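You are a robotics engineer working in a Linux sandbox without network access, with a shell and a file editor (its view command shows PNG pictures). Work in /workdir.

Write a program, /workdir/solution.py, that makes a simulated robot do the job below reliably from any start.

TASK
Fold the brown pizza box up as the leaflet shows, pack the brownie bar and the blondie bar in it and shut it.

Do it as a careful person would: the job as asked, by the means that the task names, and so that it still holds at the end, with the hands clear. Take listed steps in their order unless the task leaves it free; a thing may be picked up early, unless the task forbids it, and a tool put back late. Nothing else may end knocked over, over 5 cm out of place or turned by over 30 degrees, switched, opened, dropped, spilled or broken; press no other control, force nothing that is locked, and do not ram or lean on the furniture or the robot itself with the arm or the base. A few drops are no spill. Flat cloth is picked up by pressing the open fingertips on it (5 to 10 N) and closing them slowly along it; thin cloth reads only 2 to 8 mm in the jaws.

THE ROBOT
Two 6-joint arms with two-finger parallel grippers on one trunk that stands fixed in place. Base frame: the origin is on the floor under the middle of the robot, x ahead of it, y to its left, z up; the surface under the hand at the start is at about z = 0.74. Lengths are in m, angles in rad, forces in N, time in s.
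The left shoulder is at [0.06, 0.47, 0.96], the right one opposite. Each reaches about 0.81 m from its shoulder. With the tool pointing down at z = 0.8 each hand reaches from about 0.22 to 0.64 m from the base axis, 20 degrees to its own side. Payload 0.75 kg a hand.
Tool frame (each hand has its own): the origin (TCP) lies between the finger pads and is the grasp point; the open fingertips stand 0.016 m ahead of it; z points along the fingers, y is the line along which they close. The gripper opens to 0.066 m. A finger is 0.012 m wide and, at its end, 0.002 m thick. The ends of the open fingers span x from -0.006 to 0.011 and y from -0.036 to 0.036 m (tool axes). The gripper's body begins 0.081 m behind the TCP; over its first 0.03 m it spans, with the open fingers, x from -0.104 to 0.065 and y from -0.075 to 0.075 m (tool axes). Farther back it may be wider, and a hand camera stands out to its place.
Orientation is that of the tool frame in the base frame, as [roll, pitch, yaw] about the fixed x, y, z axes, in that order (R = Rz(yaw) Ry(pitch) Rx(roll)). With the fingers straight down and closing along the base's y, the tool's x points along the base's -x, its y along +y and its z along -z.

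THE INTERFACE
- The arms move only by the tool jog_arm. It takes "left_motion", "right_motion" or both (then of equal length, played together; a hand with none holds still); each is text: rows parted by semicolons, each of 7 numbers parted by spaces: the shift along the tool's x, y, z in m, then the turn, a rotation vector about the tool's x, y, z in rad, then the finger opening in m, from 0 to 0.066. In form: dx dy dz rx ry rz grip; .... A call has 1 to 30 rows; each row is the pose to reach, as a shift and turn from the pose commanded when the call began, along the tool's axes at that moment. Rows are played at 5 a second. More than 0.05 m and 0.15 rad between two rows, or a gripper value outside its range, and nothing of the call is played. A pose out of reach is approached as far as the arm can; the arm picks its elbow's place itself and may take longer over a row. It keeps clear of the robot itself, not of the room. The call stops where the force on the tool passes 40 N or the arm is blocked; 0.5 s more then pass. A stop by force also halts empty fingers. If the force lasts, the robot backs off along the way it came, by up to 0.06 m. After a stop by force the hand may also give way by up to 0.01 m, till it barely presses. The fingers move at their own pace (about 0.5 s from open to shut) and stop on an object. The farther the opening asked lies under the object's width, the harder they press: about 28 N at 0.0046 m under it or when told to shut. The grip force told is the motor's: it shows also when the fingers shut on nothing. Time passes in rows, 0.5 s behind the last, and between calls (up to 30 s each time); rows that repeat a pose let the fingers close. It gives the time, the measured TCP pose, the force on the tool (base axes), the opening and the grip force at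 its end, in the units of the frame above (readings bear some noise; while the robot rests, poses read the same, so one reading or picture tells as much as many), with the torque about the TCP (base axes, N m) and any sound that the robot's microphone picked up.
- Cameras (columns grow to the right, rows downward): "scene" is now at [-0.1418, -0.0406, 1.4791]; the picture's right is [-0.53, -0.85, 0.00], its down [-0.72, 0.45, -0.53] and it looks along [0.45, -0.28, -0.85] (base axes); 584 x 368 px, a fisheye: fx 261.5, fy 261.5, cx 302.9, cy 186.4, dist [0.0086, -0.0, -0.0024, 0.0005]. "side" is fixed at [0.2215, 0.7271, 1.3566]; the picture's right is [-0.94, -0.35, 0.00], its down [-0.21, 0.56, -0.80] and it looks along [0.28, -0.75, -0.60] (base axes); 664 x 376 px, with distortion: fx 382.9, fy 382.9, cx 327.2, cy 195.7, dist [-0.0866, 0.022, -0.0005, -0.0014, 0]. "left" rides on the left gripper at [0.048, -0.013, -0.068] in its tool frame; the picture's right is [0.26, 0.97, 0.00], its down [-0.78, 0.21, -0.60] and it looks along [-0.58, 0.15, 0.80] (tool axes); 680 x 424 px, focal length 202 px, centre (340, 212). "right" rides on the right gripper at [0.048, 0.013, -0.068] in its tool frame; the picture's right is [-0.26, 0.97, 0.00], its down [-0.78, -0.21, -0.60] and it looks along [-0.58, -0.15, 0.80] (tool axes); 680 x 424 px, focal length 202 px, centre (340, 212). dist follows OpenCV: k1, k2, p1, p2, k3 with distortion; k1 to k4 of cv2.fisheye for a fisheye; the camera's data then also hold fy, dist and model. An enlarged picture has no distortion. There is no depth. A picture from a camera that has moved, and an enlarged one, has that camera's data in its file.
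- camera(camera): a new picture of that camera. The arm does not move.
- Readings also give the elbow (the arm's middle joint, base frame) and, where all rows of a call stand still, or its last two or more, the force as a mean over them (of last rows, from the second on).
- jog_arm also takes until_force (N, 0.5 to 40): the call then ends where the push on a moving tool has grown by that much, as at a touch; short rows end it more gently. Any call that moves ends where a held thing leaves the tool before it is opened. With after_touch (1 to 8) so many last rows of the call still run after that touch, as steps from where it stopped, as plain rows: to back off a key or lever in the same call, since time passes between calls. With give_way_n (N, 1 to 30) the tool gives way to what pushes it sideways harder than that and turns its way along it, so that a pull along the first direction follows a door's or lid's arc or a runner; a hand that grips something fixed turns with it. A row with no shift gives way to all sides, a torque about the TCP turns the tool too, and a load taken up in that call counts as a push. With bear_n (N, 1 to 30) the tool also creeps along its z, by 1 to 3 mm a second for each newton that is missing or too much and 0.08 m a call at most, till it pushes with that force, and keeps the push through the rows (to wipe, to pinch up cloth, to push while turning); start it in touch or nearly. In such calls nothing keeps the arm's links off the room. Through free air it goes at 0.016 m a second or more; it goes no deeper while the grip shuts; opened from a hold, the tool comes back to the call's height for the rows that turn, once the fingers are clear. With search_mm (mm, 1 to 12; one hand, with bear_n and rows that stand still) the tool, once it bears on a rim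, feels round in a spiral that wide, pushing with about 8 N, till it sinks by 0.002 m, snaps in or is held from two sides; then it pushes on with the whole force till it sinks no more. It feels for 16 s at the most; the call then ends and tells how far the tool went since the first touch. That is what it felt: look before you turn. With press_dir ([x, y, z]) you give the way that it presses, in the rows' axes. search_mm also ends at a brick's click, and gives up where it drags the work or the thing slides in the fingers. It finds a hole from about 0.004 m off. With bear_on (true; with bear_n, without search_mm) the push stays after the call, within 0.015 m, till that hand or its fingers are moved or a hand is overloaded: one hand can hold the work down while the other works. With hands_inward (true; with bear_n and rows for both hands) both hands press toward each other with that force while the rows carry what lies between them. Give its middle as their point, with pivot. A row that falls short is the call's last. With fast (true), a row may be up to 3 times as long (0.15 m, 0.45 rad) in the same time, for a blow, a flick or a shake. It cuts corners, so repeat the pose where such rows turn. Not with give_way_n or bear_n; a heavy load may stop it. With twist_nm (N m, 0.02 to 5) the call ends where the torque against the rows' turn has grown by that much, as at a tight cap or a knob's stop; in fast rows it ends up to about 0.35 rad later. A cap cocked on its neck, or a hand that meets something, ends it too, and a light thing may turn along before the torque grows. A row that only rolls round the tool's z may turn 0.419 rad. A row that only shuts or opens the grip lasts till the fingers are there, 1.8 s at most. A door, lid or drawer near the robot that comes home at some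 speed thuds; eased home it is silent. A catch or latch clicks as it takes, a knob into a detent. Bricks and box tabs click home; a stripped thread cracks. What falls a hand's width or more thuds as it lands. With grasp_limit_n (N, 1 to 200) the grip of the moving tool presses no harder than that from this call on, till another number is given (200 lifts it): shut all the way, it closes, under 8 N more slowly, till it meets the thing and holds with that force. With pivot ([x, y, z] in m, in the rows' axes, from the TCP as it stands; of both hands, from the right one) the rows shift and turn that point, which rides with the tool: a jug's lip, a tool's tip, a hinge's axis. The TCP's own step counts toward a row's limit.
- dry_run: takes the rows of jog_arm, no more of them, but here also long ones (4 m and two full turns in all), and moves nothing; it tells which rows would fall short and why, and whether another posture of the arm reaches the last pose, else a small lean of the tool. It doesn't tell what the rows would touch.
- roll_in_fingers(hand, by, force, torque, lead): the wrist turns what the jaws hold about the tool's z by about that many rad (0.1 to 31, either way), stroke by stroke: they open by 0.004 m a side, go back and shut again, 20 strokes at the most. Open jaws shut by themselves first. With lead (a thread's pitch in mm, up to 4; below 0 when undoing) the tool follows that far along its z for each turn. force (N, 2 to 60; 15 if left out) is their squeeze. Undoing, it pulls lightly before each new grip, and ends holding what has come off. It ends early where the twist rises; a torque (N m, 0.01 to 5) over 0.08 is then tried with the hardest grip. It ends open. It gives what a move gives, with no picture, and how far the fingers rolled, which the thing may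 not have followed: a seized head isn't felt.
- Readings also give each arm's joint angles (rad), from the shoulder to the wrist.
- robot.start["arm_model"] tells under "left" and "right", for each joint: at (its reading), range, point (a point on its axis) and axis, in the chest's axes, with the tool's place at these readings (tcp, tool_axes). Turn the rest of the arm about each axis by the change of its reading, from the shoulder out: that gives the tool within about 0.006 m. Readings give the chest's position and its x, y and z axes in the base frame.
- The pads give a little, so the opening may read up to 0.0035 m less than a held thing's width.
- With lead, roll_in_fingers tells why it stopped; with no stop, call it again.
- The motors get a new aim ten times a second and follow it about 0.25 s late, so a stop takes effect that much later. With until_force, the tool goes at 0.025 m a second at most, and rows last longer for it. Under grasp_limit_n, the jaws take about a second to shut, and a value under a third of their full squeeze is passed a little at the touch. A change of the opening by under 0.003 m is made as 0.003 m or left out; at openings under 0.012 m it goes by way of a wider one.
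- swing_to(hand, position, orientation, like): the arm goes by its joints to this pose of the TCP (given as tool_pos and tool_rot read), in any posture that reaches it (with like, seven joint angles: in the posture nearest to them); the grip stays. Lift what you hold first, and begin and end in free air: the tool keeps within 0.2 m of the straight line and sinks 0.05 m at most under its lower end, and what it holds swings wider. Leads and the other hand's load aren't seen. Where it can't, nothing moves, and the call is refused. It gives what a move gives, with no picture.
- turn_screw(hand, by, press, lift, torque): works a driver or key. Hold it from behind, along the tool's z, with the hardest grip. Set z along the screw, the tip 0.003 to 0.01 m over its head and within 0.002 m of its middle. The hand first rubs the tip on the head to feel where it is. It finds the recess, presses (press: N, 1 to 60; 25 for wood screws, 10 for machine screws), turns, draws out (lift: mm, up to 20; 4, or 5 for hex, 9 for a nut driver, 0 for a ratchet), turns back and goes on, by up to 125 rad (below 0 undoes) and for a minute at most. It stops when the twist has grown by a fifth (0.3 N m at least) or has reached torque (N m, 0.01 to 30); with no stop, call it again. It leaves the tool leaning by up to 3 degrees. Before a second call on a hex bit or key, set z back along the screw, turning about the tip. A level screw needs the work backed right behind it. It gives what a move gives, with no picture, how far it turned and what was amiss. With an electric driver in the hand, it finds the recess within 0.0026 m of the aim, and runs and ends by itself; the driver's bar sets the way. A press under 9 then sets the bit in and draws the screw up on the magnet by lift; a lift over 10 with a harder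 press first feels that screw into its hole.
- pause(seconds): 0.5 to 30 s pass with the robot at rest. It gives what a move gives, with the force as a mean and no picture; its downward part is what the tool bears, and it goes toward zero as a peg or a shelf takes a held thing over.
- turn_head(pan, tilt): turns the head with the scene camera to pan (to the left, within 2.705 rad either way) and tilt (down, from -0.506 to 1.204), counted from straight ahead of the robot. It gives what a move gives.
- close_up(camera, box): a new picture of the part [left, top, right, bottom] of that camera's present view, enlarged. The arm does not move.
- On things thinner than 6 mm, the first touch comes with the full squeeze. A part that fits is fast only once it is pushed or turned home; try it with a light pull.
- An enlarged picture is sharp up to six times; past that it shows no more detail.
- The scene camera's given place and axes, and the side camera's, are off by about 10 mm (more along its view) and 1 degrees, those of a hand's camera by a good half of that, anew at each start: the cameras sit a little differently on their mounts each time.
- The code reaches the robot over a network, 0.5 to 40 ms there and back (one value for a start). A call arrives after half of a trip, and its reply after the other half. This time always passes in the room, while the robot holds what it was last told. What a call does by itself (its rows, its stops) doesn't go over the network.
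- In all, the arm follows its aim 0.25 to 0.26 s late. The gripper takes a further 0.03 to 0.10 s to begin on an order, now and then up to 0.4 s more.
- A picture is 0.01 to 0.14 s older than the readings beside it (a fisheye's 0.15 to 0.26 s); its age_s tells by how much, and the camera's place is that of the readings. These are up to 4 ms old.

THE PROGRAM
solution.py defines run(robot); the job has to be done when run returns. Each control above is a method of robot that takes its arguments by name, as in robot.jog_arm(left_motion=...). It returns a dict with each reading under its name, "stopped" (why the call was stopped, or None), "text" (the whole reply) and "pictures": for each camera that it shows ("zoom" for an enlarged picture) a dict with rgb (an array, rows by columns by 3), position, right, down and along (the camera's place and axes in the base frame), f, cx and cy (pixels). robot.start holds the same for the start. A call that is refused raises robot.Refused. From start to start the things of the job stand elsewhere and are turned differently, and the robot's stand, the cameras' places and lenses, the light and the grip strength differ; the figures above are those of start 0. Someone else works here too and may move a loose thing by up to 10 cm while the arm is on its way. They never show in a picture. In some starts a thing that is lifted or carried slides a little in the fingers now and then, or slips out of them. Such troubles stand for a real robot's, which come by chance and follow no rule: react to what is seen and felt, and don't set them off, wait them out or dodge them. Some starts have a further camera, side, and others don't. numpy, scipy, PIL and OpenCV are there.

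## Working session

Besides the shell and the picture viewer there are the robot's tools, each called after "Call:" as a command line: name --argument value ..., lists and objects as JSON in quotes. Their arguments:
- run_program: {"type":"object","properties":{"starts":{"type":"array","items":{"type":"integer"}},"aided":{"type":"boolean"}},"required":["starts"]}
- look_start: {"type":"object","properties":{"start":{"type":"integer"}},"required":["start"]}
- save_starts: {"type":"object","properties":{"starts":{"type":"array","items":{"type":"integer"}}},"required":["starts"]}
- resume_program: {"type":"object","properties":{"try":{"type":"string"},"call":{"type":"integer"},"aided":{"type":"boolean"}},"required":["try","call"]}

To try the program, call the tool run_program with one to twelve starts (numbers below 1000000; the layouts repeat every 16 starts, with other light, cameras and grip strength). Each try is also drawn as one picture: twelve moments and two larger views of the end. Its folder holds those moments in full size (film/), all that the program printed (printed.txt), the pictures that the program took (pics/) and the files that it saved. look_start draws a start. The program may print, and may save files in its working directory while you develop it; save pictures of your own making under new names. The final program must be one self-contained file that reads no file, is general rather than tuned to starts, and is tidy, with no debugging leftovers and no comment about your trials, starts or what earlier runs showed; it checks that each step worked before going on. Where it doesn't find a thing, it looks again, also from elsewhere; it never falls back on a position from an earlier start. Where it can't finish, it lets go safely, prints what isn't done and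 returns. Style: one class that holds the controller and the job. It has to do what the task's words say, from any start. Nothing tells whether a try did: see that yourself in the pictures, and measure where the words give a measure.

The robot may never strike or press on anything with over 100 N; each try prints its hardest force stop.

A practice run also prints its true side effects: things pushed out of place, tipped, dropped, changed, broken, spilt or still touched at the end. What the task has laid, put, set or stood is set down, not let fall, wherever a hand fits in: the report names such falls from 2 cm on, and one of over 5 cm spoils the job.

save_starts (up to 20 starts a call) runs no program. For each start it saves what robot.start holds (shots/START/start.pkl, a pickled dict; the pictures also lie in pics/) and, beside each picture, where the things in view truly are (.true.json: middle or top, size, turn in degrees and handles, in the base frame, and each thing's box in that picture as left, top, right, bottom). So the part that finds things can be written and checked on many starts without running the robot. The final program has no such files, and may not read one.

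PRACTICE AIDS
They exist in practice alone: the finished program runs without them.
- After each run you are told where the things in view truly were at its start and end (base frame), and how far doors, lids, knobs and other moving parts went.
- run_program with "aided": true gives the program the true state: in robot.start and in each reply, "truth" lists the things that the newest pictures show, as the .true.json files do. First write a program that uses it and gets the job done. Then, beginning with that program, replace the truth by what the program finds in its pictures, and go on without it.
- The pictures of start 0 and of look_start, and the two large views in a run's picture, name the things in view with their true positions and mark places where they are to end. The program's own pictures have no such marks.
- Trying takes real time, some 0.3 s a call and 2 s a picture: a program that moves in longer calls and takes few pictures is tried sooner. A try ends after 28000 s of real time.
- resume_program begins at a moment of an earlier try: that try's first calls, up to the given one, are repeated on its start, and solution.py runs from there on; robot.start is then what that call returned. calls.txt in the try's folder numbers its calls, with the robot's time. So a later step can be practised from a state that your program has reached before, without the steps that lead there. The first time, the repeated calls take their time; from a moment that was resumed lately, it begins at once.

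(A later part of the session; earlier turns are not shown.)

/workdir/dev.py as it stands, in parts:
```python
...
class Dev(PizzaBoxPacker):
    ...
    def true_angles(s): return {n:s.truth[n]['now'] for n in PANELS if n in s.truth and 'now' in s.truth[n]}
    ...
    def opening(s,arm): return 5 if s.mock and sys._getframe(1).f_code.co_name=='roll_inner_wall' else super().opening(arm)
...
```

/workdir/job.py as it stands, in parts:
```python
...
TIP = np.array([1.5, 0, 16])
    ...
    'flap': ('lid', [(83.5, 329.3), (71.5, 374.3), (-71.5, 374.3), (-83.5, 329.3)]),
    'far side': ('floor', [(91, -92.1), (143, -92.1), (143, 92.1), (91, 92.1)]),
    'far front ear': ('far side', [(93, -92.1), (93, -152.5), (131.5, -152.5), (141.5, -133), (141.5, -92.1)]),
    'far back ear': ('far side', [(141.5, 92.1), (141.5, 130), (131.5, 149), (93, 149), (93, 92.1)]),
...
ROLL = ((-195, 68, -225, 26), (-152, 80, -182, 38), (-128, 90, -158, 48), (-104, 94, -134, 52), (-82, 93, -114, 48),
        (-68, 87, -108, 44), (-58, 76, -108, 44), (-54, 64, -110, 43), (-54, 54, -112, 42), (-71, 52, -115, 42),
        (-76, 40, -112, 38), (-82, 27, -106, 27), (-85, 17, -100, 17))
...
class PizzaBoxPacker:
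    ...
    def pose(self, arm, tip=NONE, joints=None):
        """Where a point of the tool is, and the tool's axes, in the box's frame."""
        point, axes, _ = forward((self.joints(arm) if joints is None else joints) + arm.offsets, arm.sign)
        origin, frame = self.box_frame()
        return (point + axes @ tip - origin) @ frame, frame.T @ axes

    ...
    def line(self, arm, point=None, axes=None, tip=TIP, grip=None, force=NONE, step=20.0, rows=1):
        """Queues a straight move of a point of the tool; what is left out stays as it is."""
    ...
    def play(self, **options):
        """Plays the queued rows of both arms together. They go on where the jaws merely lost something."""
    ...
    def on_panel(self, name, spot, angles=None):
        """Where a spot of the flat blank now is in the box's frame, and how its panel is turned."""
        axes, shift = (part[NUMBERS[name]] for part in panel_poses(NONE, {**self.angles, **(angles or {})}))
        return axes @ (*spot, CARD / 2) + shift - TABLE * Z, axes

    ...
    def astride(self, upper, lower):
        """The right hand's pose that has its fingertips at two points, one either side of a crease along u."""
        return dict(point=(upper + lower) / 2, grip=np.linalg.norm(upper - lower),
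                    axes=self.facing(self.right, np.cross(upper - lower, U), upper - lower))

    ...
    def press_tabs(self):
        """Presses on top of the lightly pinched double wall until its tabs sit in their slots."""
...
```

```bash
cd /workdir && cat > rl.py <<'E'
from dev import *
def P(s,st,k=1.0,dv=0):
    c=np.array([-115,45.]); up=c+(np.array(st[:2])-c)*k
    return s.astride(np.array([55.0,up[0]+dv,up[1]]),np.array([55.0,st[2]+dv,st[3]]))
def rep(s,tag):
    arm=s.right; s.play()
    p,ax=s.pose(arm,TIP); y=ax[:,1]*np.sign(ax[1,1]+ax[2,1]); g=s.opening(arm)
    up,lo=p+y*g/2,p-y*g/2; A=s.true_angles()
    c,_=s.on_panel('top',(55,-151.3),A); d=(up-c)[1:]
    print(tag,'z %.1f'%p[2],'up',up[1:].round(),'lo',lo[1:].round(),'r %.0f'%(np.hypot(*d)),'fti %.0f %.0f %.0f sum %.0f'%(A['front'],A['top'],A['inner'],A['front']+A['top']+A['inner']),'FS %.0f FFE %.0f'%(A['far side'],A['far front ear']))
def fwd(s,tag,k=1.0,dv=0,n=11):
    for st in ROLL[1:n]: s.line(s.right,**P(s,st,k,dv),step=8,rows=3)
    s.line(s.right,rows=6); rep(s,tag)
def back(s,k=1.0,dv=0):
    for st in ROLL[8::-1]: s.line(s.right,**P(s,st,k,dv),step=12)
    rep(s,'   back')
def wig(s,tag,sts,dv=0):
    for st in sts: s.line(s.right,**P(s,st,1,dv),step=8,rows=3)
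    s.line(s.right,rows=6); rep(s,tag)
E
cat > solution.py <<'E'
import sys; sys.path.insert(0,'/workdir')
from rl import *
def run(robot):
    s=Dev(robot,'055_start30/pass2')
    for k,dv in ((.9,0),(.9,4),(.85,4),(.9,-4),(1,0),(.9,0)):
        fwd(s,f'k{k} dv{dv}',k,dv)
        wig(s,'   wig',[(-76,66,-114,44),(-71,52,-115,42),(-76,40,-112,38)],dv)
        back(s,k,dv)
E
```

```text
(no output)
```

Call:
resume_program --try "055_start30" --call 242 --aided true

```text
start 30: the program ran to its end; ended at 552 s after 24 calls; force stops 0; side effects: bake box is still touched; picture: runs/056_start30/film.png
truly, at the start (base frame, m): brown pizza box middle [0.31, 0.174, 0.741], turned 39.0 degrees; brownie bar middle [0.471, -0.059, 0.75], turned 56.0 degrees; brown pizza box inside top [0.31, 0.175, 0.742], turned 39.0 degrees; blondie bar middle [0.6, 0.16, 0.75], turned 66.0 degrees; brown pizza box left front ear middle [0.297, 0.006, 0.741], turned to -0.0 degrees (shut 90.0, open 0.0); brown pizza box inner wall middle [0.423, 0.037, 0.741], turned to -0.0 degrees (shut 90.0, open 0.0); brown pizza box wall top middle [0.405, 0.058, 0.741], turned to -0.0 degrees (shut 90.0, open 0.0); brown pizza box front wall middle [0.387, 0.08, 0.741], turned to -0.0 degrees (shut 90.0, open 0.0); brown pizza box right back ear middle [0.325, 0.341, 0.741], turned to 0.0 degrees (shut 90.0, open 0.0); brown pizza box right side middle [0.401, 0.248, 0.741], turned to 0.0 degrees (shut 90.0, open 0.0); leaflet middle [0.569, 0.463, 0.873], turned -43.0 degrees; brown pizza box left side middle [0.22, 0.1, 0.741], turned to 0.0 degrees (shut 90.0, open 0.0); brown pizza box back wall middle [0.234, 0.267, 0.741], turned to -0.0 degrees (shut 90.0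, open 0.0); brown pizza box right lid wing middle [0.241, 0.429, 0.741], turned to 0.0 degrees (shut 90.0, open 0.0); brown pizza box right front ear middle [0.478, 0.154, 0.741], turned to -0.0 degrees (shut 90.0, open 0.0); brown pizza box lid middle [0.16, 0.358, 0.741], turned to 0.0 degrees (shut 90.0, open 0.0)
truly, at the end (base frame, m): brown pizza box middle [0.399, 0.003, 0.741], turned 8.0 degrees; brownie bar middle [0.591, -0.209, 0.75], turned 25.0 degrees; brown pizza box inside top [0.399, 0.004, 0.742], turned 8.0 degrees; blondie bar middle [0.6, 0.16, 0.75], turned 66.0 degrees; brown pizza box right back ear middle [0.477, 0.134, 0.766], turned to -0.2 degrees (shut 90.0, open 0.0); brown pizza box back wall middle [0.383, 0.123, 0.741], turned to 0.4 degrees (shut 90.0, open 0.0); brown pizza box right side middle [0.493, 0.015, 0.767], turned to 82.0 degrees (shut 90.0, open 0.0); brown pizza box wall top middle [0.416, -0.126, 0.783], turned to 1.5 degrees (shut 90.0, open 0.0); brown pizza box inner wall middle [0.414, -0.116, 0.808], turned to 64.6 degrees (shut 90.0, open 0.0); brown pizza box right front ear middle [0.477, -0.084, 0.771], turned to 81.3 degrees (shut 90.0, open 0.0); brown pizza box front wall middle [0.413, -0.108, 0.761], turned to 50.0 degrees (shut 90.0, open 0.0); brown pizza box left back ear middle [0.289, 0.109, 0.766], turned to -0.3 degrees (shut 90.0, open 0.0); brown pizza box lid middle [0.368, 0.239, 0.741], turned to -0.4 degrees (shut 90.0, open 0.0); brown pizza box right lid wing middle [0.475, 0.257, 0.741], turned to 0.2 degrees (shut 90.0, open 0.0); brown pizza box left side middle [0.305, -0.01, 0.767], turned to 81.8 degrees (shut 90.0, open 0.0); brown pizza box left front ear middle [0.346, -0.102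, 0.771], turned to 81.1 degrees (shut 90.0, open 0.0)
truly, parts that move: brown pizza box left front ear turns from 90 (shut) to 0 (open) degrees: -0 at the start, -0 to 105 on the way, 81.1 at the end; brown pizza box inner wall turns from 90 (shut) to 0 (open) degrees: -0 at the start, -0 to 112 on the way, 64.6 at the end; brown pizza box wall top turns from 90 (shut) to 0 (open) degrees: -0 at the start, -1.5 to 14 on the way, 1.5 at the end; brown pizza box front wall turns from 90 (shut) to 0 (open) degrees: -0 at the start, -0.1 to 92.2 on the way, 50 at the end; brown pizza box right back ear turns from 90 (shut) to 0 (open) degrees: 0 at the start, -0.4 to 0 on the way, -0.2 at the end; brown pizza box right side turns from 90 (shut) to 0 (open) degrees: 0 at the start, 0 to 89.8 on the way, 82 at the end; brown pizza box left side turns from 90 (shut) to 0 (open) degrees: 0 at the start, 0 to 89.8 on the way, 81.8 at the end; brown pizza box back wall turns from 90 (shut) to 0 (open) degrees: -0 at the start, -0 to 0.6 on the way, 0.4 at the end
k0.9 dv0 z 45.0 up [-71.  47.] lo [-104.   43.] r 31 fti 83 8 109 sum 201 FS 88 FFE 89
   wig z 44.8 up [-69.  46.] lo [-105.   44.] r 35 fti 81 7 110 sum 199 FS 88 FFE 89
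   back z 44.8 up [-186.   65.] lo [-225.   24.] r 59 fti 50 2 61 sum 112 FS 82 FFE 81
k0.9 dv4 z 43.0 up [-69.  45.] lo [-102.   41.] r 32 fti 86 8 111 sum 204 FS 87 FFE 89
   wig z 43.6 up [-68.  45.] lo [-104.   42.] r 36 fti 82 7 111 sum 200 FS 88 FFE 89
   back z 45.0 up [-182.   65.] lo [-220.   25.] r 55 fti 50 2 64 sum 115 FS 82 FFE 81
k0.85 dv4 z 45.5 up [-71.  47.] lo [-101.   44.] r 30 fti 85 7 108 sum 200 FS 86 FFE 89
   wig z 42.6 up [-67.  44.] lo [-104.   41.] r 35 fti 84 7 112 sum 203 FS 88 FFE 89
   back z 44.5 up [-180.   63.] lo [-222.   26.] r 53 fti 50 2 64 sum 116 FS 82 FFE 81
k0.9 dv-4 z 47.0 up [-76.  49.] lo [-109.   45.] r 31 fti 77 8 110 sum 195 FS 90 FFE 89
   wig z 48.4 up [-76.  50.] lo [-112.   47.] r 34 fti 75 7 109 sum 191 FS 90 FFE 89
   back z 44.9 up [-192.   65.] lo [-230.   25.] r 64 fti 50 2 64 sum 116 FS 82 FFE 81
k1 dv0 z 59.3 up [-66.  61.] lo [-103.   58.] r 40 fti 77 6 92 sum 175 FS 81 FFE 96
   wig z 57.4 up [-73.  59.] lo [-109.   56.] r 40 fti 70 7 98 sum 175 FS 83 FFE 101
   back z 45.8 up [-195.   67.] lo [-224.   25.] r 68 fti 50 1 64 sum 116 FS 81 FFE 81
k0.9 dv0 z 47.1 up [-68.  49.] lo [-101.   45.] r 32 fti 86 6 105 sum 197 FS 85 FFE 89
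   wig z 45.6 up [-70.  47.] lo [-106.   44.] r 35 fti 80 7 110 sum 197 FS 89 FFE 89
   back z 44.6 up [-189.   65.] lo [-227.   25.] r 61 fti 50 2 65 sum 116 FS 82 FFE 81
```

```bash
cd /workdir; ls runs | tail -2; cat runs/056_start30/printed.txt
```

```text
055_start30
056_start30
k0.9 dv0 z 45.0 up [-71.  47.] lo [-104.   43.] r 31 fti 83 8 109 sum 201 FS 88 FFE 89
   wig z 44.8 up [-69.  46.] lo [-105.   44.] r 35 fti 81 7 110 sum 199 FS 88 FFE 89
   back z 44.8 up [-186.   65.] lo [-225.   24.] r 59 fti 50 2 61 sum 112 FS 82 FFE 81
k0.9 dv4 z 43.0 up [-69.  45.] lo [-102.   41.] r 32 fti 86 8 111 sum 204 FS 87 FFE 89
   wig z 43.6 up [-68.  45.] lo [-104.   42.] r 36 fti 82 7 111 sum 200 FS 88 FFE 89
   back z 45.0 up [-182.   65.] lo [-220.   25.] r 55 fti 50 2 64 sum 115 FS 82 FFE 81
k0.85 dv4 z 45.5 up [-71.  47.] lo [-101.   44.] r 30 fti 85 7 108 sum 200 FS 86 FFE 89
   wig z 42.6 up [-67.  44.] lo [-104.   41.] r 35 fti 84 7 112 sum 203 FS 88 FFE 89
   back z 44.5 up [-180.   63.] lo [-222.   26.] r 53 fti 50 2 64 sum 116 FS 82 FFE 81
k0.9 dv-4 z 47.0 up [-76.  49.] lo [-109.   45.] r 31 fti 77 8 110 sum 195 FS 90 FFE 89
   wig z 48.4 up [-76.  50.] lo [-112.   47.] r 34 fti 75 7 109 sum 191 FS 90 FFE 89
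   back z 44.9 up [-192.   65.] lo [-230.   25.] r 64 fti 50 2 64 sum 116 FS 82 FFE 81
k1 dv0 z 59.3 up [-66.  61.] lo [-103.   58.] r 40 fti 77 6 92 sum 175 FS 81 FFE 96
   wig z 57.4 up [-73.  59.] lo [-109.   56.] r 40 fti 70 7 98 sum 175 FS 83 FFE 101
   back z 45.8 up [-195.   67.] lo [-224.   25.] r 68 fti 50 1 64 sum 116 FS 81 FFE 81
k0.9 dv0 z 47.1 up [-68.  49.] lo [-101.   45.] r 32 fti 86 6 105 sum 197 FS 85 FFE 89
   wig z 45.6 up [-70.  47.] lo [-106.   44.] r 35 fti 80 7 110 sum 197 FS 89 FFE 89
   back z 44.6 up [-189.   65.] lo [-227.   25.] r 61 fti 50 2 65 sum 116 FS 82 FFE 81
```

```bash
cd /workdir; cat > solution.py <<'E'
import sys; sys.path.insert(0,'/workdir')
from rl import *
import os
def run(robot):
    s=Dev(robot,'055_start30/pass0')
    n=int(os.path.basename(os.getcwd())[:3])-57
    k,dv=((.9,0),(.9,4),(1,4),(.9,-4),(1,-4))[n]
    fwd(s,f'k{k} dv{dv}',k,dv); back(s,k,dv)
    fwd(s,f'k.9 dv{dv}',.9,dv); back(s,.9,dv)
E
```

```text
(no output)
```

Call:
resume_program --try "055_start30" --call 219 --aided true

```text
start 30: the program ran to its end; ended at 436 s after 6 calls; force stops 0; side effects: bake box is still touched; picture: runs/057_start30/film.png
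truly, at the start (base frame, m): brown pizza box middle [0.31, 0.174, 0.741], turned 39.0 degrees; brownie bar middle [0.471, -0.059, 0.75], turned 56.0 degrees; brown pizza box inside top [0.31, 0.175, 0.742], turned 39.0 degrees; blondie bar middle [0.6, 0.16, 0.75], turned 66.0 degrees; brown pizza box left front ear middle [0.297, 0.006, 0.741], turned to -0.0 degrees (shut 90.0, open 0.0); brown pizza box inner wall middle [0.423, 0.037, 0.741], turned to -0.0 degrees (shut 90.0, open 0.0); brown pizza box wall top middle [0.405, 0.058, 0.741], turned to -0.0 degrees (shut 90.0, open 0.0); brown pizza box front wall middle [0.387, 0.08, 0.741], turned to -0.0 degrees (shut 90.0, open 0.0); brown pizza box right back ear middle [0.325, 0.341, 0.741], turned to 0.0 degrees (shut 90.0, open 0.0); brown pizza box right side middle [0.401, 0.248, 0.741], turned to 0.0 degrees (shut 90.0, open 0.0); leaflet middle [0.569, 0.463, 0.873], turned -43.0 degrees; brown pizza box left side middle [0.22, 0.1, 0.741], turned to 0.0 degrees (shut 90.0, open 0.0); brown pizza box back wall middle [0.234, 0.267, 0.741], turned to -0.0 degrees (shut 90.0, open 0.0); brown pizza box right lid wing middle [0.241, 0.429, 0.741], turned to 0.0 degrees (shut 90.0, open 0.0); brown pizza box right front ear middle [0.478, 0.154, 0.741], turned to -0.0 degrees (shut 90.0, open 0.0); brown pizza box lid middle [0.16, 0.358, 0.741], turned to 0.0 degrees (shut 90.0, open 0.0)
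truly, at the end (base frame, m): brown pizza box middle [0.398, 0.002, 0.741], turned 7.0 degrees; brownie bar middle [0.591, -0.209, 0.75], turned 25.0 degrees; brown pizza box inside top [0.398, 0.003, 0.742], turned 7.0 degrees; blondie bar middle [0.6, 0.16, 0.75], turned 66.0 degrees; brown pizza box right back ear middle [0.477, 0.133, 0.766], turned to -0.3 degrees (shut 90.0, open 0.0); brown pizza box back wall middle [0.383, 0.122, 0.741], turned to 0.5 degrees (shut 90.0, open 0.0); brown pizza box wall top middle [0.414, -0.127, 0.782], turned to 1.5 degrees (shut 90.0, open 0.0); brown pizza box right side middle [0.492, 0.014, 0.767], turned to 82.1 degrees (shut 90.0, open 0.0); brown pizza box inner wall middle [0.413, -0.121, 0.809], turned to 56.3 degrees (shut 90.0, open 0.0); brown pizza box right front ear middle [0.475, -0.086, 0.771], turned to 81.0 degrees (shut 90.0, open 0.0); brown pizza box front wall middle [0.411, -0.109, 0.761], turned to 49.0 degrees (shut 90.0, open 0.0); brown pizza box left back ear middle [0.289, 0.11, 0.766], turned to -0.5 degrees (shut 90.0, open 0.0); brown pizza box lid middle [0.368, 0.238, 0.741], turned to -0.5 degrees (shut 90.0, open 0.0); brown pizza box right lid wing middle [0.475, 0.255, 0.741], turned to 0.1 degrees (shut 90.0, open 0.0); brown pizza box left side middle [0.304, -0.009, 0.767], turned to 81.8 degrees (shut 90.0, open 0.0); brown pizza box left front ear middle [0.344, -0.102, 0.771], turned to 80.8 degrees (shut 90.0, open 0.0)
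truly, parts that move: brown pizza box left front ear turns from 90 (shut) to 0 (open) degrees: -0 at the start, -0 to 100.7 on the way, 80.8 at the end; brown pizza box inner wall turns from 90 (shut) to 0 (open) degrees: -0 at the start, -0 to 103.5 on the way, 56.3 at the end; brown pizza box wall top turns from 90 (shut) to 0 (open) degrees: -0 at the start, -0 to 14 on the way, 1.5 at the end; brown pizza box front wall turns from 90 (shut) to 0 (open) degrees: -0 at the start, -0.1 to 92.2 on the way, 49 at the end; brown pizza box right back ear turns from 90 (shut) to 0 (open) degrees: 0 at the start, -0.4 to 0 on the way, -0.3 at the end; brown pizza box right side turns from 90 (shut) to 0 (open) degrees: 0 at the start, 0 to 86 on the way, 82.1 at the end; brown pizza box left side turns from 90 (shut) to 0 (open) degrees: 0 at the start, 0 to 86 on the way, 81.8 at the end; brown pizza box back wall turns from 90 (shut) to 0 (open) degrees: -0 at the start, -0 to 0.6 on the way, 0.5 at the end
k0.9 dv0 z 48.5 up [-69.  50.] lo [-102.   47.] r 31 fti 85 10 100 sum 195 FS 85 FFE 89
   back z 47.0 up [-187.   67.] lo [-226.   27.] r 60 fti 49 2 52 sum 102 FS 82 FFE 81
k.9 dv0 z 48.0 up [-71.  50.] lo [-104.   46.] r 31 fti 83 8 104 sum 195 FS 86 FFE 89
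   back z 46.3 up [-185.   67.] lo [-223.   26.] r 58 fti 49 2 56 sum 107 FS 82 FFE 81
```

Call:
resume_program --try "055_start30" --call 219 --aided true

```text
start 30: the program ran to its end; ended at 436 s after 6 calls; force stops 0; side effects: bake box is still touched; picture: runs/058_start30/film.png
truly, at the start (base frame, m): brown pizza box middle [0.31, 0.174, 0.741], turned 39.0 degrees; brownie bar middle [0.471, -0.059, 0.75], turned 56.0 degrees; brown pizza box inside top [0.31, 0.175, 0.742], turned 39.0 degrees; blondie bar middle [0.6, 0.16, 0.75], turned 66.0 degrees; brown pizza box left front ear middle [0.297, 0.006, 0.741], turned to -0.0 degrees (shut 90.0, open 0.0); brown pizza box inner wall middle [0.423, 0.037, 0.741], turned to -0.0 degrees (shut 90.0, open 0.0); brown pizza box wall top middle [0.405, 0.058, 0.741], turned to -0.0 degrees (shut 90.0, open 0.0); brown pizza box front wall middle [0.387, 0.08, 0.741], turned to -0.0 degrees (shut 90.0, open 0.0); brown pizza box right back ear middle [0.325, 0.341, 0.741], turned to 0.0 degrees (shut 90.0, open 0.0); brown pizza box right side middle [0.401, 0.248, 0.741], turned to 0.0 degrees (shut 90.0, open 0.0); leaflet middle [0.569, 0.463, 0.873], turned -43.0 degrees; brown pizza box left side middle [0.22, 0.1, 0.741], turned to 0.0 degrees (shut 90.0, open 0.0); brown pizza box back wall middle [0.234, 0.267, 0.741], turned to -0.0 degrees (shut 90.0, open 0.0); brown pizza box right lid wing middle [0.241, 0.429, 0.741], turned to 0.0 degrees (shut 90.0, open 0.0); brown pizza box right front ear middle [0.478, 0.154, 0.741], turned to -0.0 degrees (shut 90.0, open 0.0); brown pizza box lid middle [0.16, 0.358, 0.741], turned to 0.0 degrees (shut 90.0, open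 0.0)
truly, at the end (base frame, m): brown pizza box middle [0.398, 0.002, 0.741], turned 7.0 degrees; brownie bar middle [0.591, -0.209, 0.75], turned 25.0 degrees; brown pizza box inside top [0.398, 0.003, 0.742], turned 7.0 degrees; blondie bar middle [0.6, 0.16, 0.75], turned 66.0 degrees; brown pizza box right back ear middle [0.477, 0.133, 0.766], turned to -0.3 degrees (shut 90.0, open 0.0); brown pizza box back wall middle [0.383, 0.122, 0.741], turned to 0.5 degrees (shut 90.0, open 0.0); brown pizza box wall top middle [0.414, -0.127, 0.783], turned to 1.5 degrees (shut 90.0, open 0.0); brown pizza box inner wall middle [0.413, -0.12, 0.809], turned to 57.8 degrees (shut 90.0, open 0.0); brown pizza box right side middle [0.492, 0.014, 0.767], turned to 82.1 degrees (shut 90.0, open 0.0); brown pizza box right front ear middle [0.475, -0.086, 0.771], turned to 81.1 degrees (shut 90.0, open 0.0); brown pizza box front wall middle [0.411, -0.109, 0.761], turned to 49.5 degrees (shut 90.0, open 0.0); brown pizza box left back ear middle [0.289, 0.11, 0.766], turned to -0.5 degrees (shut 90.0, open 0.0); brown pizza box lid middle [0.368, 0.238, 0.741], turned to -0.5 degrees (shut 90.0, open 0.0); brown pizza box right lid wing middle [0.475, 0.255, 0.741], turned to 0.1 degrees (shut 90.0, open 0.0); brown pizza box left front ear middle [0.344, -0.102, 0.771], turned to 80.9 degrees (shut 90.0, open 0.0); brown pizza box left side middle [0.304, -0.009, 0.767], turned to 81.8 degrees (shut 90.0, open 0.0)
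truly, parts that move: brown pizza box left front ear turns from 90 (shut) to 0 (open) degrees: -0 at the start, -0 to 94.9 on the way, 80.9 at the end; brown pizza box inner wall turns from 90 (shut) to 0 (open) degrees: -0 at the start, -0 to 105.5 on the way, 57.8 at the end; brown pizza box wall top turns from 90 (shut) to 0 (open) degrees: -0 at the start, -0 to 10 on the way, 1.5 at the end; brown pizza box front wall turns from 90 (shut) to 0 (open) degrees: -0 at the start, -0 to 90.2 on the way, 49.5 at the end; brown pizza box right back ear turns from 90 (shut) to 0 (open) degrees: 0 at the start, -0.3 to 0 on the way, -0.3 at the end; brown pizza box right side turns from 90 (shut) to 0 (open) degrees: 0 at the start, 0 to 85.7 on the way, 82.1 at the end; brown pizza box left side turns from 90 (shut) to 0 (open) degrees: 0 at the start, 0 to 85.7 on the way, 81.8 at the end; brown pizza box back wall turns from 90 (shut) to 0 (open) degrees: -0 at the start, -0 to 0.5 on the way, 0.5 at the end
k0.9 dv4 z 44.3 up [-68.  46.] lo [-100.   43.] r 30 fti 88 10 106 sum 204 FS 85 FFE 89
   back z 47.6 up [-183.   68.] lo [-221.   28.] r 57 fti 49 2 54 sum 105 FS 82 FFE 81
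k.9 dv4 z 46.2 up [-69.  48.] lo [-101.   45.] r 31 fti 85 8 106 sum 199 FS 86 FFE 89
   back z 46.1 up [-181.   66.] lo [-219.   26.] r 54 fti 50 2 58 sum 109 FS 82 FFE 81
```

Call:
resume_program --try "055_start30" --call 219 --aided true

```text
start 30: the program ran to its end; ended at 437 s after 7 calls; force stops 0; side effects: bake box is still touched; picture: runs/059_start30/film.png
truly, at the start (base frame, m): brown pizza box middle [0.31, 0.174, 0.741], turned 39.0 degrees; brownie bar middle [0.471, -0.059, 0.75], turned 56.0 degrees; brown pizza box inside top [0.31, 0.175, 0.742], turned 39.0 degrees; blondie bar middle [0.6, 0.16, 0.75], turned 66.0 degrees; brown pizza box left front ear middle [0.297, 0.006, 0.741], turned to -0.0 degrees (shut 90.0, open 0.0); brown pizza box inner wall middle [0.423, 0.037, 0.741], turned to -0.0 degrees (shut 90.0, open 0.0); brown pizza box wall top middle [0.405, 0.058, 0.741], turned to -0.0 degrees (shut 90.0, open 0.0); brown pizza box front wall middle [0.387, 0.08, 0.741], turned to -0.0 degrees (shut 90.0, open 0.0); brown pizza box right back ear middle [0.325, 0.341, 0.741], turned to 0.0 degrees (shut 90.0, open 0.0); brown pizza box right side middle [0.401, 0.248, 0.741], turned to 0.0 degrees (shut 90.0, open 0.0); leaflet middle [0.569, 0.463, 0.873], turned -43.0 degrees; brown pizza box left side middle [0.22, 0.1, 0.741], turned to 0.0 degrees (shut 90.0, open 0.0); brown pizza box back wall middle [0.234, 0.267, 0.741], turned to -0.0 degrees (shut 90.0, open 0.0); brown pizza box right lid wing middle [0.241, 0.429, 0.741], turned to 0.0 degrees (shut 90.0, open 0.0); brown pizza box right front ear middle [0.478, 0.154, 0.741], turned to -0.0 degrees (shut 90.0, open 0.0);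 brown pizza box lid middle [0.16, 0.358, 0.741], turned to 0.0 degrees (shut 90.0, open 0.0)
truly, at the end (base frame, m): brown pizza box middle [0.397, 0.002, 0.741], turned 7.0 degrees; brownie bar middle [0.591, -0.209, 0.75], turned 25.0 degrees; brown pizza box inside top [0.397, 0.003, 0.742], turned 7.0 degrees; blondie bar middle [0.6, 0.16, 0.75], turned 66.0 degrees; brown pizza box right back ear middle [0.476, 0.132, 0.766], turned to 0.1 degrees (shut 90.0, open 0.0); brown pizza box back wall middle [0.383, 0.122, 0.741], turned to 0.4 degrees (shut 90.0, open 0.0); brown pizza box wall top middle [0.412, -0.126, 0.783], turned to 1.5 degrees (shut 90.0, open 0.0); brown pizza box right side middle [0.491, 0.013, 0.767], turned to 82.1 degrees (shut 90.0, open 0.0); brown pizza box inner wall middle [0.412, -0.119, 0.809], turned to 56.1 degrees (shut 90.0, open 0.0); brown pizza box right front ear middle [0.474, -0.086, 0.771], turned to 81.5 degrees (shut 90.0, open 0.0); brown pizza box front wall middle [0.41, -0.108, 0.761], turned to 50.7 degrees (shut 90.0, open 0.0); brown pizza box left back ear middle [0.289, 0.11, 0.766], turned to -0.0 degrees (shut 90.0, open 0.0); brown pizza box lid middle [0.369, 0.238, 0.741], turned to -0.4 degrees (shut 90.0, open 0.0); brown pizza box right lid wing middle [0.476, 0.255, 0.741], turned to 0.3 degrees (shut 90.0, open 0.0); brown pizza box left side middle [0.303, -0.009, 0.767], turned to 81.8 degrees (shut 90.0, open 0.0); brown pizza box left front ear middle [0.343, -0.102, 0.771], turned to 81.3 degrees (shut 90.0, open 0.0)
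truly, parts that move: brown pizza box left front ear turns from 90 (shut) to 0 (open) degrees: -0 at the start, -0 to 110.3 on the way, 81.3 at the end; brown pizza box inner wall turns from 90 (shut) to 0 (open) degrees: -0 at the start, -0 to 107.4 on the way, 56.1 at the end; brown pizza box wall top turns from 90 (shut) to 0 (open) degrees: -0 at the start, -1.5 to 9.4 on the way, 1.5 at the end; brown pizza box front wall turns from 90 (shut) to 0 (open) degrees: -0 at the start, -0 to 92 on the way, 50.7 at the end; brown pizza box right back ear turns from 90 (shut) to 0 (open) degrees: 0 at the start, -0.3 to 0.1 on the way, 0.1 at the end; brown pizza box right side turns from 90 (shut) to 0 (open) degrees: 0 at the start, 0 to 85.5 on the way, 82.1 at the end; brown pizza box left side turns from 90 (shut) to 0 (open) degrees: 0 at the start, 0 to 85.5 on the way, 81.8 at the end; brown pizza box back wall turns from 90 (shut) to 0 (open) degrees: -0 at the start, -0 to 0.5 on the way, 0.4 at the end
k1 dv4 z 42.7 up [-65.  44.] lo [-101.   41.] r 35 fti 87 9 107 sum 204 FS 86 FFE 89
STOPPED 222 rep/back stopped in row 16 (right hand): the held thing left the tool; the commanded pose is now th
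   back z 46.4 up [-189.   67.] lo [-219.   26.] r 59 fti 38 -2 43 sum 80 FS 74 FFE 77
k.9 dv4 z 53.8 up [-63.  56.] lo [-95.  52.] r 30 fti 92 4 88 sum 184 FS 83 FFE 110
   back z 44.7 up [-184.   64.] lo [-221.   25.] r 57 fti 51 2 56 sum 108 FS 82 FFE 82
```

Call:
resume_program --try "055_start30" --call 219 --aided true

```text
start 30: the program ran to its end; ended at 436 s after 6 calls; force stops 0; side effects: bake box is still touched; picture: runs/060_start30/film.png
truly, at the start (base frame, m): brown pizza box middle [0.31, 0.174, 0.741], turned 39.0 degrees; brownie bar middle [0.471, -0.059, 0.75], turned 56.0 degrees; brown pizza box inside top [0.31, 0.175, 0.742], turned 39.0 degrees; blondie bar middle [0.6, 0.16, 0.75], turned 66.0 degrees; brown pizza box left front ear middle [0.297, 0.006, 0.741], turned to -0.0 degrees (shut 90.0, open 0.0); brown pizza box inner wall middle [0.423, 0.037, 0.741], turned to -0.0 degrees (shut 90.0, open 0.0); brown pizza box wall top middle [0.405, 0.058, 0.741], turned to -0.0 degrees (shut 90.0, open 0.0); brown pizza box front wall middle [0.387, 0.08, 0.741], turned to -0.0 degrees (shut 90.0, open 0.0); brown pizza box right back ear middle [0.325, 0.341, 0.741], turned to 0.0 degrees (shut 90.0, open 0.0); brown pizza box right side middle [0.401, 0.248, 0.741], turned to 0.0 degrees (shut 90.0, open 0.0); leaflet middle [0.569, 0.463, 0.873], turned -43.0 degrees; brown pizza box left side middle [0.22, 0.1, 0.741], turned to 0.0 degrees (shut 90.0, open 0.0); brown pizza box back wall middle [0.234, 0.267, 0.741], turned to -0.0 degrees (shut 90.0, open 0.0); brown pizza box right lid wing middle [0.241, 0.429, 0.741], turned to 0.0 degrees (shut 90.0, open 0.0); brown pizza box right front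 ear middle [0.478, 0.154, 0.741], turned to -0.0 degrees (shut 90.0, open 0.0); brown pizza box lid middle [0.16, 0.358, 0.741], turned to 0.0 degrees (shut 90.0, open 0.0)
truly, at the end (base frame, m): brown pizza box middle [0.398, 0.002, 0.741], turned 7.0 degrees; brownie bar middle [0.591, -0.209, 0.75], turned 25.0 degrees; brown pizza box inside top [0.398, 0.003, 0.742], turned 7.0 degrees; blondie bar middle [0.6, 0.16, 0.75], turned 66.0 degrees; brown pizza box right back ear middle [0.477, 0.133, 0.766], turned to -0.3 degrees (shut 90.0, open 0.0); brown pizza box back wall middle [0.383, 0.122, 0.741], turned to 0.5 degrees (shut 90.0, open 0.0); brown pizza box right side middle [0.492, 0.014, 0.767], turned to 82.1 degrees (shut 90.0, open 0.0); brown pizza box wall top middle [0.414, -0.127, 0.782], turned to 1.5 degrees (shut 90.0, open 0.0); brown pizza box inner wall middle [0.413, -0.122, 0.809], turned to 55.5 degrees (shut 90.0, open 0.0); brown pizza box right front ear middle [0.475, -0.086, 0.771], turned to 81.0 degrees (shut 90.0, open 0.0); brown pizza box front wall middle [0.411, -0.109, 0.761], turned to 48.8 degrees (shut 90.0, open 0.0); brown pizza box left back ear middle [0.289, 0.11, 0.766], turned to -0.5 degrees (shut 90.0, open 0.0); brown pizza box lid middle [0.368, 0.238, 0.741], turned to -0.5 degrees (shut 90.0, open 0.0); brown pizza box right lid wing middle [0.475, 0.255, 0.741], turned to 0.1 degrees (shut 90.0, open 0.0); brown pizza box left side middle [0.304, -0.009, 0.767], turned to 81.8 degrees (shut 90.0, open 0.0); brown pizza box left front ear middle [0.344, -0.102, 0.771], turned to 80.7 degrees (shut 90.0, open 0.0)
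truly, parts that move: brown pizza box left front ear turns from 90 (shut) to 0 (open) degrees: -0 at the start, -0 to 89.1 on the way, 80.7 at the end; brown pizza box inner wall turns from 90 (shut) to 0 (open) degrees: -0 at the start, -0 to 102.4 on the way, 55.5 at the end; brown pizza box wall top turns from 90 (shut) to 0 (open) degrees: -0 at the start, -0 to 10.1 on the way, 1.5 at the end; brown pizza box front wall turns from 90 (shut) to 0 (open) degrees: -0 at the start, -0 to 82.4 on the way, 48.8 at the end; brown pizza box right back ear turns from 90 (shut) to 0 (open) degrees: 0 at the start, -0.3 to 0 on the way, -0.3 at the end; brown pizza box right side turns from 90 (shut) to 0 (open) degrees: 0 at the start, 0 to 86.5 on the way, 82.1 at the end; brown pizza box left side turns from 90 (shut) to 0 (open) degrees: 0 at the start, 0 to 86.5 on the way, 81.8 at the end; brown pizza box back wall turns from 90 (shut) to 0 (open) degrees: -0 at the start, -0 to 0.5 on the way, 0.5 at the end
k0.9 dv-4 z 49.9 up [-71.  52.] lo [-104.   48.] r 30 fti 82 10 99 sum 191 FS 85 FFE 89
   back z 45.9 up [-192.   66.] lo [-230.   26.] r 64 fti 49 2 52 sum 102 FS 82 FFE 81
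k.9 dv-4 z 49.5 up [-73.  51.] lo [-106.   48.] r 31 fti 80 9 102 sum 191 FS 86 FFE 89
   back z 46.2 up [-189.   66.] lo [-227.   27.] r 61 fti 49 2 56 sum 106 FS 82 FFE 81
```

```bash
cd /workdir && grep CHECK runs/055_start30/printed.txt; grep ^P0 runs/055_start30/printed.txt | cut -c1-130; cat > solution.py <<'E'
import sys; sys.path.insert(0,'/workdir')
from rl import *
import os
def run(robot):
    s=Dev(robot,'055_start30/front')
    n=int(os.path.basename(os.getcwd())[:3])-61
    dv=(0,4,-4)[n]; k=.9
    fwd(s,f'k{k} dv{dv}',k,dv,10); back(s,k,dv)
    fwd(s,f'k.9 dv{dv}',.9,dv)
    for st in ROLL[11:]: s.line(s.right,**P(s,st,1,dv),step=8,rows=3)
    s.line(s.right,grip=0,rows=3); s.line(s.right,rows=4); rep(s,'pinch'); print(s.opening(s.right))
    s.press_tabs()
E
```

```text
CHECKPOINT front call 209 t 391.0 cpu 3
CHECKPOINT pass0 call 219 t 407.6 cpu 3
CHECKPOINT pass1 call 231 t 427.1 cpu 3
CHECKPOINT pass2 call 242 t 445.3 cpu 3
P0 1 up [-150.3   82.1] lo [-180.6   39.8] r 44 dir 70 f t i 44 2 28 sum 74 FS 78 FFE 78 F [-1.  0. -2.]
P0 2 up [-127.4   91.5] lo [-157.7   49.2] r 43 dir 88 f t i 56 3 32 sum 91 FS 76 FFE 79 F [-0. -1. -2.]
P0 3 up [-103.8   93.9] lo [-134.    51.6] r 42 dir 107 f t i 67 5 37 sum 109 FS 76 FFE 83 F [-4. -3.  1.]
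P0 4 up [-83.3  92.4] lo [-115.1   47.7] r 43 dir 123 f t i 77 6 40 sum 124 FS 76 FFE 86 F [-4. -3.  2.]
P0 5 up [-68.5  87.6] lo [-107.8   45. ] r 43 dir 135 f t i 85 7 44 sum 136 FS 76 FFE 88 F [ 0. -1. -1.]
P0 6 up [-58.4  78.9] lo [-107.2   47.3] r 42 dir 150 f t i 89 9 52 sum 150 FS 77 FFE 94 F [-3. -4.  2.]
P0 7 up [-52.5  69.1] lo [-106.6   47.8] r 41 dir 164 f t i 91 11 62 sum 164 FS 79 FFE 99 F [-3. -4.  2.]
P0 8 up [-50.8  64.6] lo [-107.5   51.6] r 41 dir 170 f t i 92 11 68 sum 171 FS 80 FFE 100 F [-4. -4.  7.]
P0 9 up [-61.5  62.4] lo [-105.7   51.1] r 40 dir 172 f t i 82 12 80 sum 173 FS 81 FFE 88 F [6. 6. 3.]
```

Call:
resume_program --try "055_start30" --call 209 --aided true

```text
start 30: the program ran to its end; ended at 437 s after 13 calls; force stops 0; side effects: none; picture: runs/061_start30/film.png
truly, at the start (base frame, m): brown pizza box middle [0.31, 0.174, 0.741], turned 39.0 degrees; brownie bar middle [0.471, -0.059, 0.75], turned 56.0 degrees; brown pizza box inside top [0.31, 0.175, 0.742], turned 39.0 degrees; blondie bar middle [0.6, 0.16, 0.75], turned 66.0 degrees; brown pizza box left front ear middle [0.297, 0.006, 0.741], turned to -0.0 degrees (shut 90.0, open 0.0); brown pizza box inner wall middle [0.423, 0.037, 0.741], turned to -0.0 degrees (shut 90.0, open 0.0); brown pizza box wall top middle [0.405, 0.058, 0.741], turned to -0.0 degrees (shut 90.0, open 0.0); brown pizza box front wall middle [0.387, 0.08, 0.741], turned to -0.0 degrees (shut 90.0, open 0.0); brown pizza box right back ear middle [0.325, 0.341, 0.741], turned to 0.0 degrees (shut 90.0, open 0.0); brown pizza box right side middle [0.401, 0.248, 0.741], turned to 0.0 degrees (shut 90.0, open 0.0); leaflet middle [0.569, 0.463, 0.873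], turned -43.0 degrees; brown pizza box left side middle [0.22, 0.1, 0.741], turned to 0.0 degrees (shut 90.0, open 0.0); brown pizza box back wall middle [0.234, 0.267, 0.741], turned to -0.0 degrees (shut 90.0, open 0.0); brown pizza box right lid wing middle [0.241, 0.429, 0.741], turned to 0.0 degrees (shut 90.0, open 0.0); brown pizza box right front ear middle [0.478, 0.154, 0.741], turned to -0.0 degrees (shut 90.0, open 0.0); brown pizza box lid middle [0.16, 0.358, 0.741], turned to 0.0 degrees (shut 90.0, open 0.0)
truly, at the end (base frame, m): brown pizza box middle [0.399, 0.005, 0.741], turned 8.0 degrees; brownie bar middle [0.591, -0.209, 0.75], turned 25.0 degrees; brown pizza box inside top [0.399, 0.006, 0.742], turned 8.0 degrees; blondie bar middle [0.6, 0.16, 0.75], turned 66.0 degrees; brown pizza box right front ear middle [0.473, -0.078, 0.767], turned to 89.6 degrees (shut 90.0, open 0.0); brown pizza box inner wall middle [0.412, -0.084, 0.767], turned to 89.9 degrees (shut 90.0, open 0.0); brown pizza box front wall middle [0.412, -0.089, 0.767], turned to 89.5 degrees (shut 90.0, open 0.0); brown pizza box wall top middle [0.412, -0.087, 0.793], turned to 89.3 degrees (shut 90.0, open 0.0); brown pizza box right side middle [0.489, 0.018, 0.767], turned to 89.3 degrees (shut 90.0, open 0.0); brown pizza box left front ear middle [0.35, -0.096, 0.767], turned to 89.6 degrees (shut 90.0, open 0.0); brown pizza box lid middle [0.365, 0.24, 0.741], turned to 0.1 degrees (shut 90.0, open 0.0); brown pizza box right back ear middle [0.472, 0.136, 0.767], turned to -0.3 degrees (shut 90.0, open 0.0); brown pizza box left side middle [0.308, -0.008, 0.767], turned to 89.3 degrees (shut 90.0, open 0.0); brown pizza box back wall middle [0.382, 0.124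, 0.741], turned to -0.2 degrees (shut 90.0, open 0.0); brown pizza box right lid wing middle [0.472, 0.259, 0.741], turned to 0.1 degrees (shut 90.0, open 0.0); brown pizza box left back ear middle [0.291, 0.11, 0.767], turned to -0.5 degrees (shut 90.0, open 0.0)
truly, parts that move: brown pizza box left front ear turns from 90 (shut) to 0 (open) degrees: -0 at the start, -0 to 92.2 on the way, 89.6 at the end; brown pizza box inner wall turns from 90 (shut) to 0 (open) degrees: -0 at the start, -0 to 126.5 on the way, 89.9 at the end; brown pizza box wall top turns from 90 (shut) to 0 (open) degrees: -0 at the start, -0 to 90.6 on the way, 89.3 at the end; brown pizza box front wall turns from 90 (shut) to 0 (open) degrees: -0 at the start, -0.1 to 90.5 on the way, 89.5 at the end; brown pizza box right back ear turns from 90 (shut) to 0 (open) degrees: 0 at the start, -0.4 to 0 on the way, -0.3 at the end; brown pizza box right side turns from 90 (shut) to 0 (open) degrees: 0 at the start, 0 to 89.3 on the way, 89.3 at the end; brown pizza box left side turns from 90 (shut) to 0 (open) degrees: 0 at the start, 0 to 89.3 on the way, 89.3 at the end; brown pizza box back wall turns from 90 (shut) to 0 (open) degrees: -0 at the start, -1 to 0.6 on the way, -0.2 at the end
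k0.9 dv0 z 57.5 up [-69.  63.] lo [-109.   52.] r 35 fti 80 12 80 sum 172 FS 81 FFE 88
   back z 47.1 up [-187.   67.] lo [-225.   27.] r 59 fti 46 2 40 sum 88 FS 81 FFE 79
k.9 dv0 z 50.0 up [-70.  52.] lo [-103.   48.] r 30 fti 84 9 98 sum 192 FS 85 FFE 89
pinch z 26.3 up [-90.  26.] lo [-95.  26.] r 29 fti 90 53 126 sum 270 FS 89 FFE 90
4.8999999999999995
SOUND 220 heard: click, click
pressed 6.3 [-54.5 -89.9  56.1] front=90 top=91 inner=90 FS=89 FFE=90 NS=89 NFE=90 BOX [ 2.5 -0.9  0.5] TILT 1
```

Call:
resume_program --try "055_start30" --call 209 --aided true

```text
start 30: the program ran to its end; ended at 436 s after 13 calls; force stops 0; side effects: none; picture: runs/062_start30/film.png
truly, at the start (base frame, m): brown pizza box middle [0.31, 0.174, 0.741], turned 39.0 degrees; brownie bar middle [0.471, -0.059, 0.75], turned 56.0 degrees; brown pizza box inside top [0.31, 0.175, 0.742], turned 39.0 degrees; blondie bar middle [0.6, 0.16, 0.75], turned 66.0 degrees; brown pizza box left front ear middle [0.297, 0.006, 0.741], turned to -0.0 degrees (shut 90.0, open 0.0); brown pizza box inner wall middle [0.423, 0.037, 0.741], turned to -0.0 degrees (shut 90.0, open 0.0); brown pizza box wall top middle [0.405, 0.058, 0.741], turned to -0.0 degrees (shut 90.0, open 0.0); brown pizza box front wall middle [0.387, 0.08, 0.741], turned to -0.0 degrees (shut 90.0, open 0.0); brown pizza box right back ear middle [0.325, 0.341, 0.741], turned to 0.0 degrees (shut 90.0, open 0.0); brown pizza box right side middle [0.401, 0.248, 0.741], turned to 0.0 degrees (shut 90.0, open 0.0); leaflet middle [0.569, 0.463, 0.873], turned -43.0 degrees; brown pizza box left side middle [0.22, 0.1, 0.741], turned to 0.0 degrees (shut 90.0, open 0.0); brown pizza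 box back wall middle [0.234, 0.267, 0.741], turned to -0.0 degrees (shut 90.0, open 0.0); brown pizza box right lid wing middle [0.241, 0.429, 0.741], turned to 0.0 degrees (shut 90.0, open 0.0); brown pizza box right front ear middle [0.478, 0.154, 0.741], turned to -0.0 degrees (shut 90.0, open 0.0); brown pizza box lid middle [0.16, 0.358, 0.741], turned to 0.0 degrees (shut 90.0, open 0.0)
truly, at the end (base frame, m): brown pizza box middle [0.401, 0.008, 0.741], turned 8.0 degrees; brownie bar middle [0.591, -0.209, 0.75], turned 25.0 degrees; brown pizza box inside top [0.401, 0.009, 0.742], turned 8.0 degrees; blondie bar middle [0.6, 0.16, 0.75], turned 66.0 degrees; brown pizza box right front ear middle [0.475, -0.075, 0.767], turned to 89.6 degrees (shut 90.0, open 0.0); brown pizza box inner wall middle [0.413, -0.081, 0.767], turned to 90.1 degrees (shut 90.0, open 0.0); brown pizza box front wall middle [0.414, -0.086, 0.767], turned to 89.5 degrees (shut 90.0, open 0.0); brown pizza box wall top middle [0.414, -0.084, 0.793], turned to 89.1 degrees (shut 90.0, open 0.0); brown pizza box right side middle [0.492, 0.02, 0.767], turned to 89.2 degrees (shut 90.0, open 0.0); brown pizza box left front ear middle [0.352, -0.092, 0.767], turned to 89.6 degrees (shut 90.0, open 0.0); brown pizza box lid middle [0.369, 0.244, 0.741], turned to 0.1 degrees (shut 90.0, open 0.0); brown pizza box right back ear middle [0.476, 0.139, 0.767], turned to -0.3 degrees (shut 90.0, open 0.0); brown pizza box left side middle [0.311, -0.004, 0.767], turned to 89.2 degrees (shut 90.0, open 0.0); brown pizza box back wall middle [0.385, 0.128, 0.741], turned to -0.1 degrees (shut 90.0, open 0.0); brown pizza box right lid wing middle [0.476, 0.262, 0.741], turned to 0.1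 degrees (shut 90.0, open 0.0); brown pizza box left back ear middle [0.294, 0.115, 0.767], turned to -0.5 degrees (shut 90.0, open 0.0)
truly, parts that move: brown pizza box left front ear turns from 90 (shut) to 0 (open) degrees: -0 at the start, -0 to 95.5 on the way, 89.6 at the end; brown pizza box inner wall turns from 90 (shut) to 0 (open) degrees: -0 at the start, -0 to 125.3 on the way, 90.1 at the end; brown pizza box wall top turns from 90 (shut) to 0 (open) degrees: -0 at the start, -0 to 90.3 on the way, 89.1 at the end; brown pizza box front wall turns from 90 (shut) to 0 (open) degrees: -0 at the start, -0 to 90.5 on the way, 89.5 at the end; brown pizza box right back ear turns from 90 (shut) to 0 (open) degrees: 0 at the start, -0.3 to 0 on the way, -0.3 at the end; brown pizza box right side turns from 90 (shut) to 0 (open) degrees: 0 at the start, 0 to 89.3 on the way, 89.2 at the end; brown pizza box left side turns from 90 (shut) to 0 (open) degrees: 0 at the start, 0 to 89.3 on the way, 89.2 at the end; brown pizza box back wall turns from 90 (shut) to 0 (open) degrees: -0 at the start, -1.4 to 0.5 on the way, -0.1 at the end
k0.9 dv4 z 56.2 up [-65.  61.] lo [-104.   51.] r 35 fti 84 12 79 sum 175 FS 81 FFE 88
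   back z 47.0 up [-183.   67.] lo [-221.   27.] r 56 fti 47 2 41 sum 89 FS 82 FFE 80
k.9 dv4 z 46.7 up [-68.  48.] lo [-101.   45.] r 31 fti 86 10 102 sum 198 FS 85 FFE 89
pinch z 29.3 up [-90.  29.] lo [-95.  29.] r 26 fti 90 54 125 sum 270 FS 88 FFE 90
5.1000000000000005
SOUND 220 heard: click, click
pressed 6.3 [-54.4 -89.   57.2] front=90 top=90 inner=90 FS=89 FFE=90 NS=89 NFE=90 BOX [5.5 3.1 0.5] TILT 1
```

Call:
resume_program --try "055_start30" --call 209 --aided true

```text
start 30: the program ran to its end; ended at 437 s after 13 calls; force stops 0; side effects: none; picture: runs/063_start30/film.png
truly, at the start (base frame, m): brown pizza box middle [0.31, 0.174, 0.741], turned 39.0 degrees; brownie bar middle [0.471, -0.059, 0.75], turned 56.0 degrees; brown pizza box inside top [0.31, 0.175, 0.742], turned 39.0 degrees; blondie bar middle [0.6, 0.16, 0.75], turned 66.0 degrees; brown pizza box left front ear middle [0.297, 0.006, 0.741], turned to -0.0 degrees (shut 90.0, open 0.0); brown pizza box inner wall middle [0.423, 0.037, 0.741], turned to -0.0 degrees (shut 90.0, open 0.0); brown pizza box wall top middle [0.405, 0.058, 0.741], turned to -0.0 degrees (shut 90.0, open 0.0); brown pizza box front wall middle [0.387, 0.08, 0.741], turned to -0.0 degrees (shut 90.0, open 0.0); brown pizza box right back ear middle [0.325, 0.341, 0.741], turned to 0.0 degrees (shut 90.0, open 0.0); brown pizza box right side middle [0.401, 0.248, 0.741], turned to 0.0 degrees (shut 90.0, open 0.0); leaflet middle [0.569, 0.463, 0.873], turned -43.0 degrees; brown pizza box left side middle [0.22, 0.1, 0.741], turned to 0.0 degrees (shut 90.0, open 0.0); brown pizza box back wall middle [0.234, 0.267, 0.741], turned to -0.0 degrees (shut 90.0, open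 0.0); brown pizza box right lid wing middle [0.241, 0.429, 0.741], turned to 0.0 degrees (shut 90.0, open 0.0); brown pizza box right front ear middle [0.478, 0.154, 0.741], turned to -0.0 degrees (shut 90.0, open 0.0); brown pizza box lid middle [0.16, 0.358, 0.741], turned to 0.0 degrees (shut 90.0, open 0.0)
truly, at the end (base frame, m): brown pizza box middle [0.397, 0.003, 0.741], turned 8.0 degrees; brownie bar middle [0.591, -0.209, 0.75], turned 25.0 degrees; brown pizza box inside top [0.397, 0.004, 0.742], turned 8.0 degrees; blondie bar middle [0.6, 0.16, 0.75], turned 66.0 degrees; brown pizza box right front ear middle [0.471, -0.081, 0.767], turned to 89.6 degrees (shut 90.0, open 0.0); brown pizza box front wall middle [0.41, -0.091, 0.767], turned to 89.5 degrees (shut 90.0, open 0.0); brown pizza box inner wall middle [0.409, -0.086, 0.767], turned to 89.1 degrees (shut 90.0, open 0.0); brown pizza box wall top middle [0.409, -0.089, 0.793], turned to 90.1 degrees (shut 90.0, open 0.0); brown pizza box right side middle [0.488, 0.015, 0.767], turned to 89.3 degrees (shut 90.0, open 0.0); brown pizza box left front ear middle [0.348, -0.097, 0.767], turned to 89.6 degrees (shut 90.0, open 0.0); brown pizza box lid middle [0.366, 0.238, 0.741], turned to 0.2 degrees (shut 90.0, open 0.0); brown pizza box right back ear middle [0.472, 0.134, 0.767], turned to -0.3 degrees (shut 90.0, open 0.0); brown pizza box left side middle [0.307, -0.009, 0.767], turned to 89.3 degrees (shut 90.0, open 0.0); brown pizza box back wall middle [0.381, 0.122, 0.741], turned to -0.3 degrees (shut 90.0, open 0.0); brown pizza box right lid wing middle [0.472, 0.257, 0.741], turned to 0.1 degrees (shut 90.0, open 0.0); brown pizza box left back ear middle [0.29, 0.11, 0.767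], turned to -0.5 degrees (shut 90.0, open 0.0)
truly, parts that move: brown pizza box left front ear turns from 90 (shut) to 0 (open) degrees: -0 at the start, -0 to 93.5 on the way, 89.6 at the end; brown pizza box inner wall turns from 90 (shut) to 0 (open) degrees: -0 at the start, -0 to 126.4 on the way, 89.1 at the end; brown pizza box wall top turns from 90 (shut) to 0 (open) degrees: -0 at the start, -0 to 91.4 on the way, 90.1 at the end; brown pizza box front wall turns from 90 (shut) to 0 (open) degrees: -0 at the start, -0 to 90.5 on the way, 89.5 at the end; brown pizza box right back ear turns from 90 (shut) to 0 (open) degrees: 0 at the start, -0.3 to 0 on the way, -0.3 at the end; brown pizza box right side turns from 90 (shut) to 0 (open) degrees: 0 at the start, 0 to 89.4 on the way, 89.3 at the end; brown pizza box left side turns from 90 (shut) to 0 (open) degrees: 0 at the start, 0 to 89.4 on the way, 89.3 at the end; brown pizza box back wall turns from 90 (shut) to 0 (open) degrees: -0 at the start, -0.4 to 0.5 on the way, -0.3 at the end
k0.9 dv-4 z 58.2 up [-70.  63.] lo [-110.   53.] r 33 fti 81 11 78 sum 170 FS 80 FFE 88
   back z 47.1 up [-190.   67.] lo [-229.   27.] r 62 fti 45 2 40 sum 87 FS 81 FFE 78
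k.9 dv-4 z 54.4 up [-70.  56.] lo [-102.   53.] r 31 fti 84 9 90 sum 183 FS 83 FFE 94
pinch z 24.5 up [-91.  25.] lo [-96.  25.] r 31 fti 90 53 126 sum 270 FS 88 FFE 90
4.8999999999999995
SOUND 220 heard: click, click
pressed 6.5 [-54.3 -90.   55.9] front=90 top=91 inner=89 FS=89 FFE=90 NS=89 NFE=90 BOX [ 0.5 -2.9 -0.1]
```

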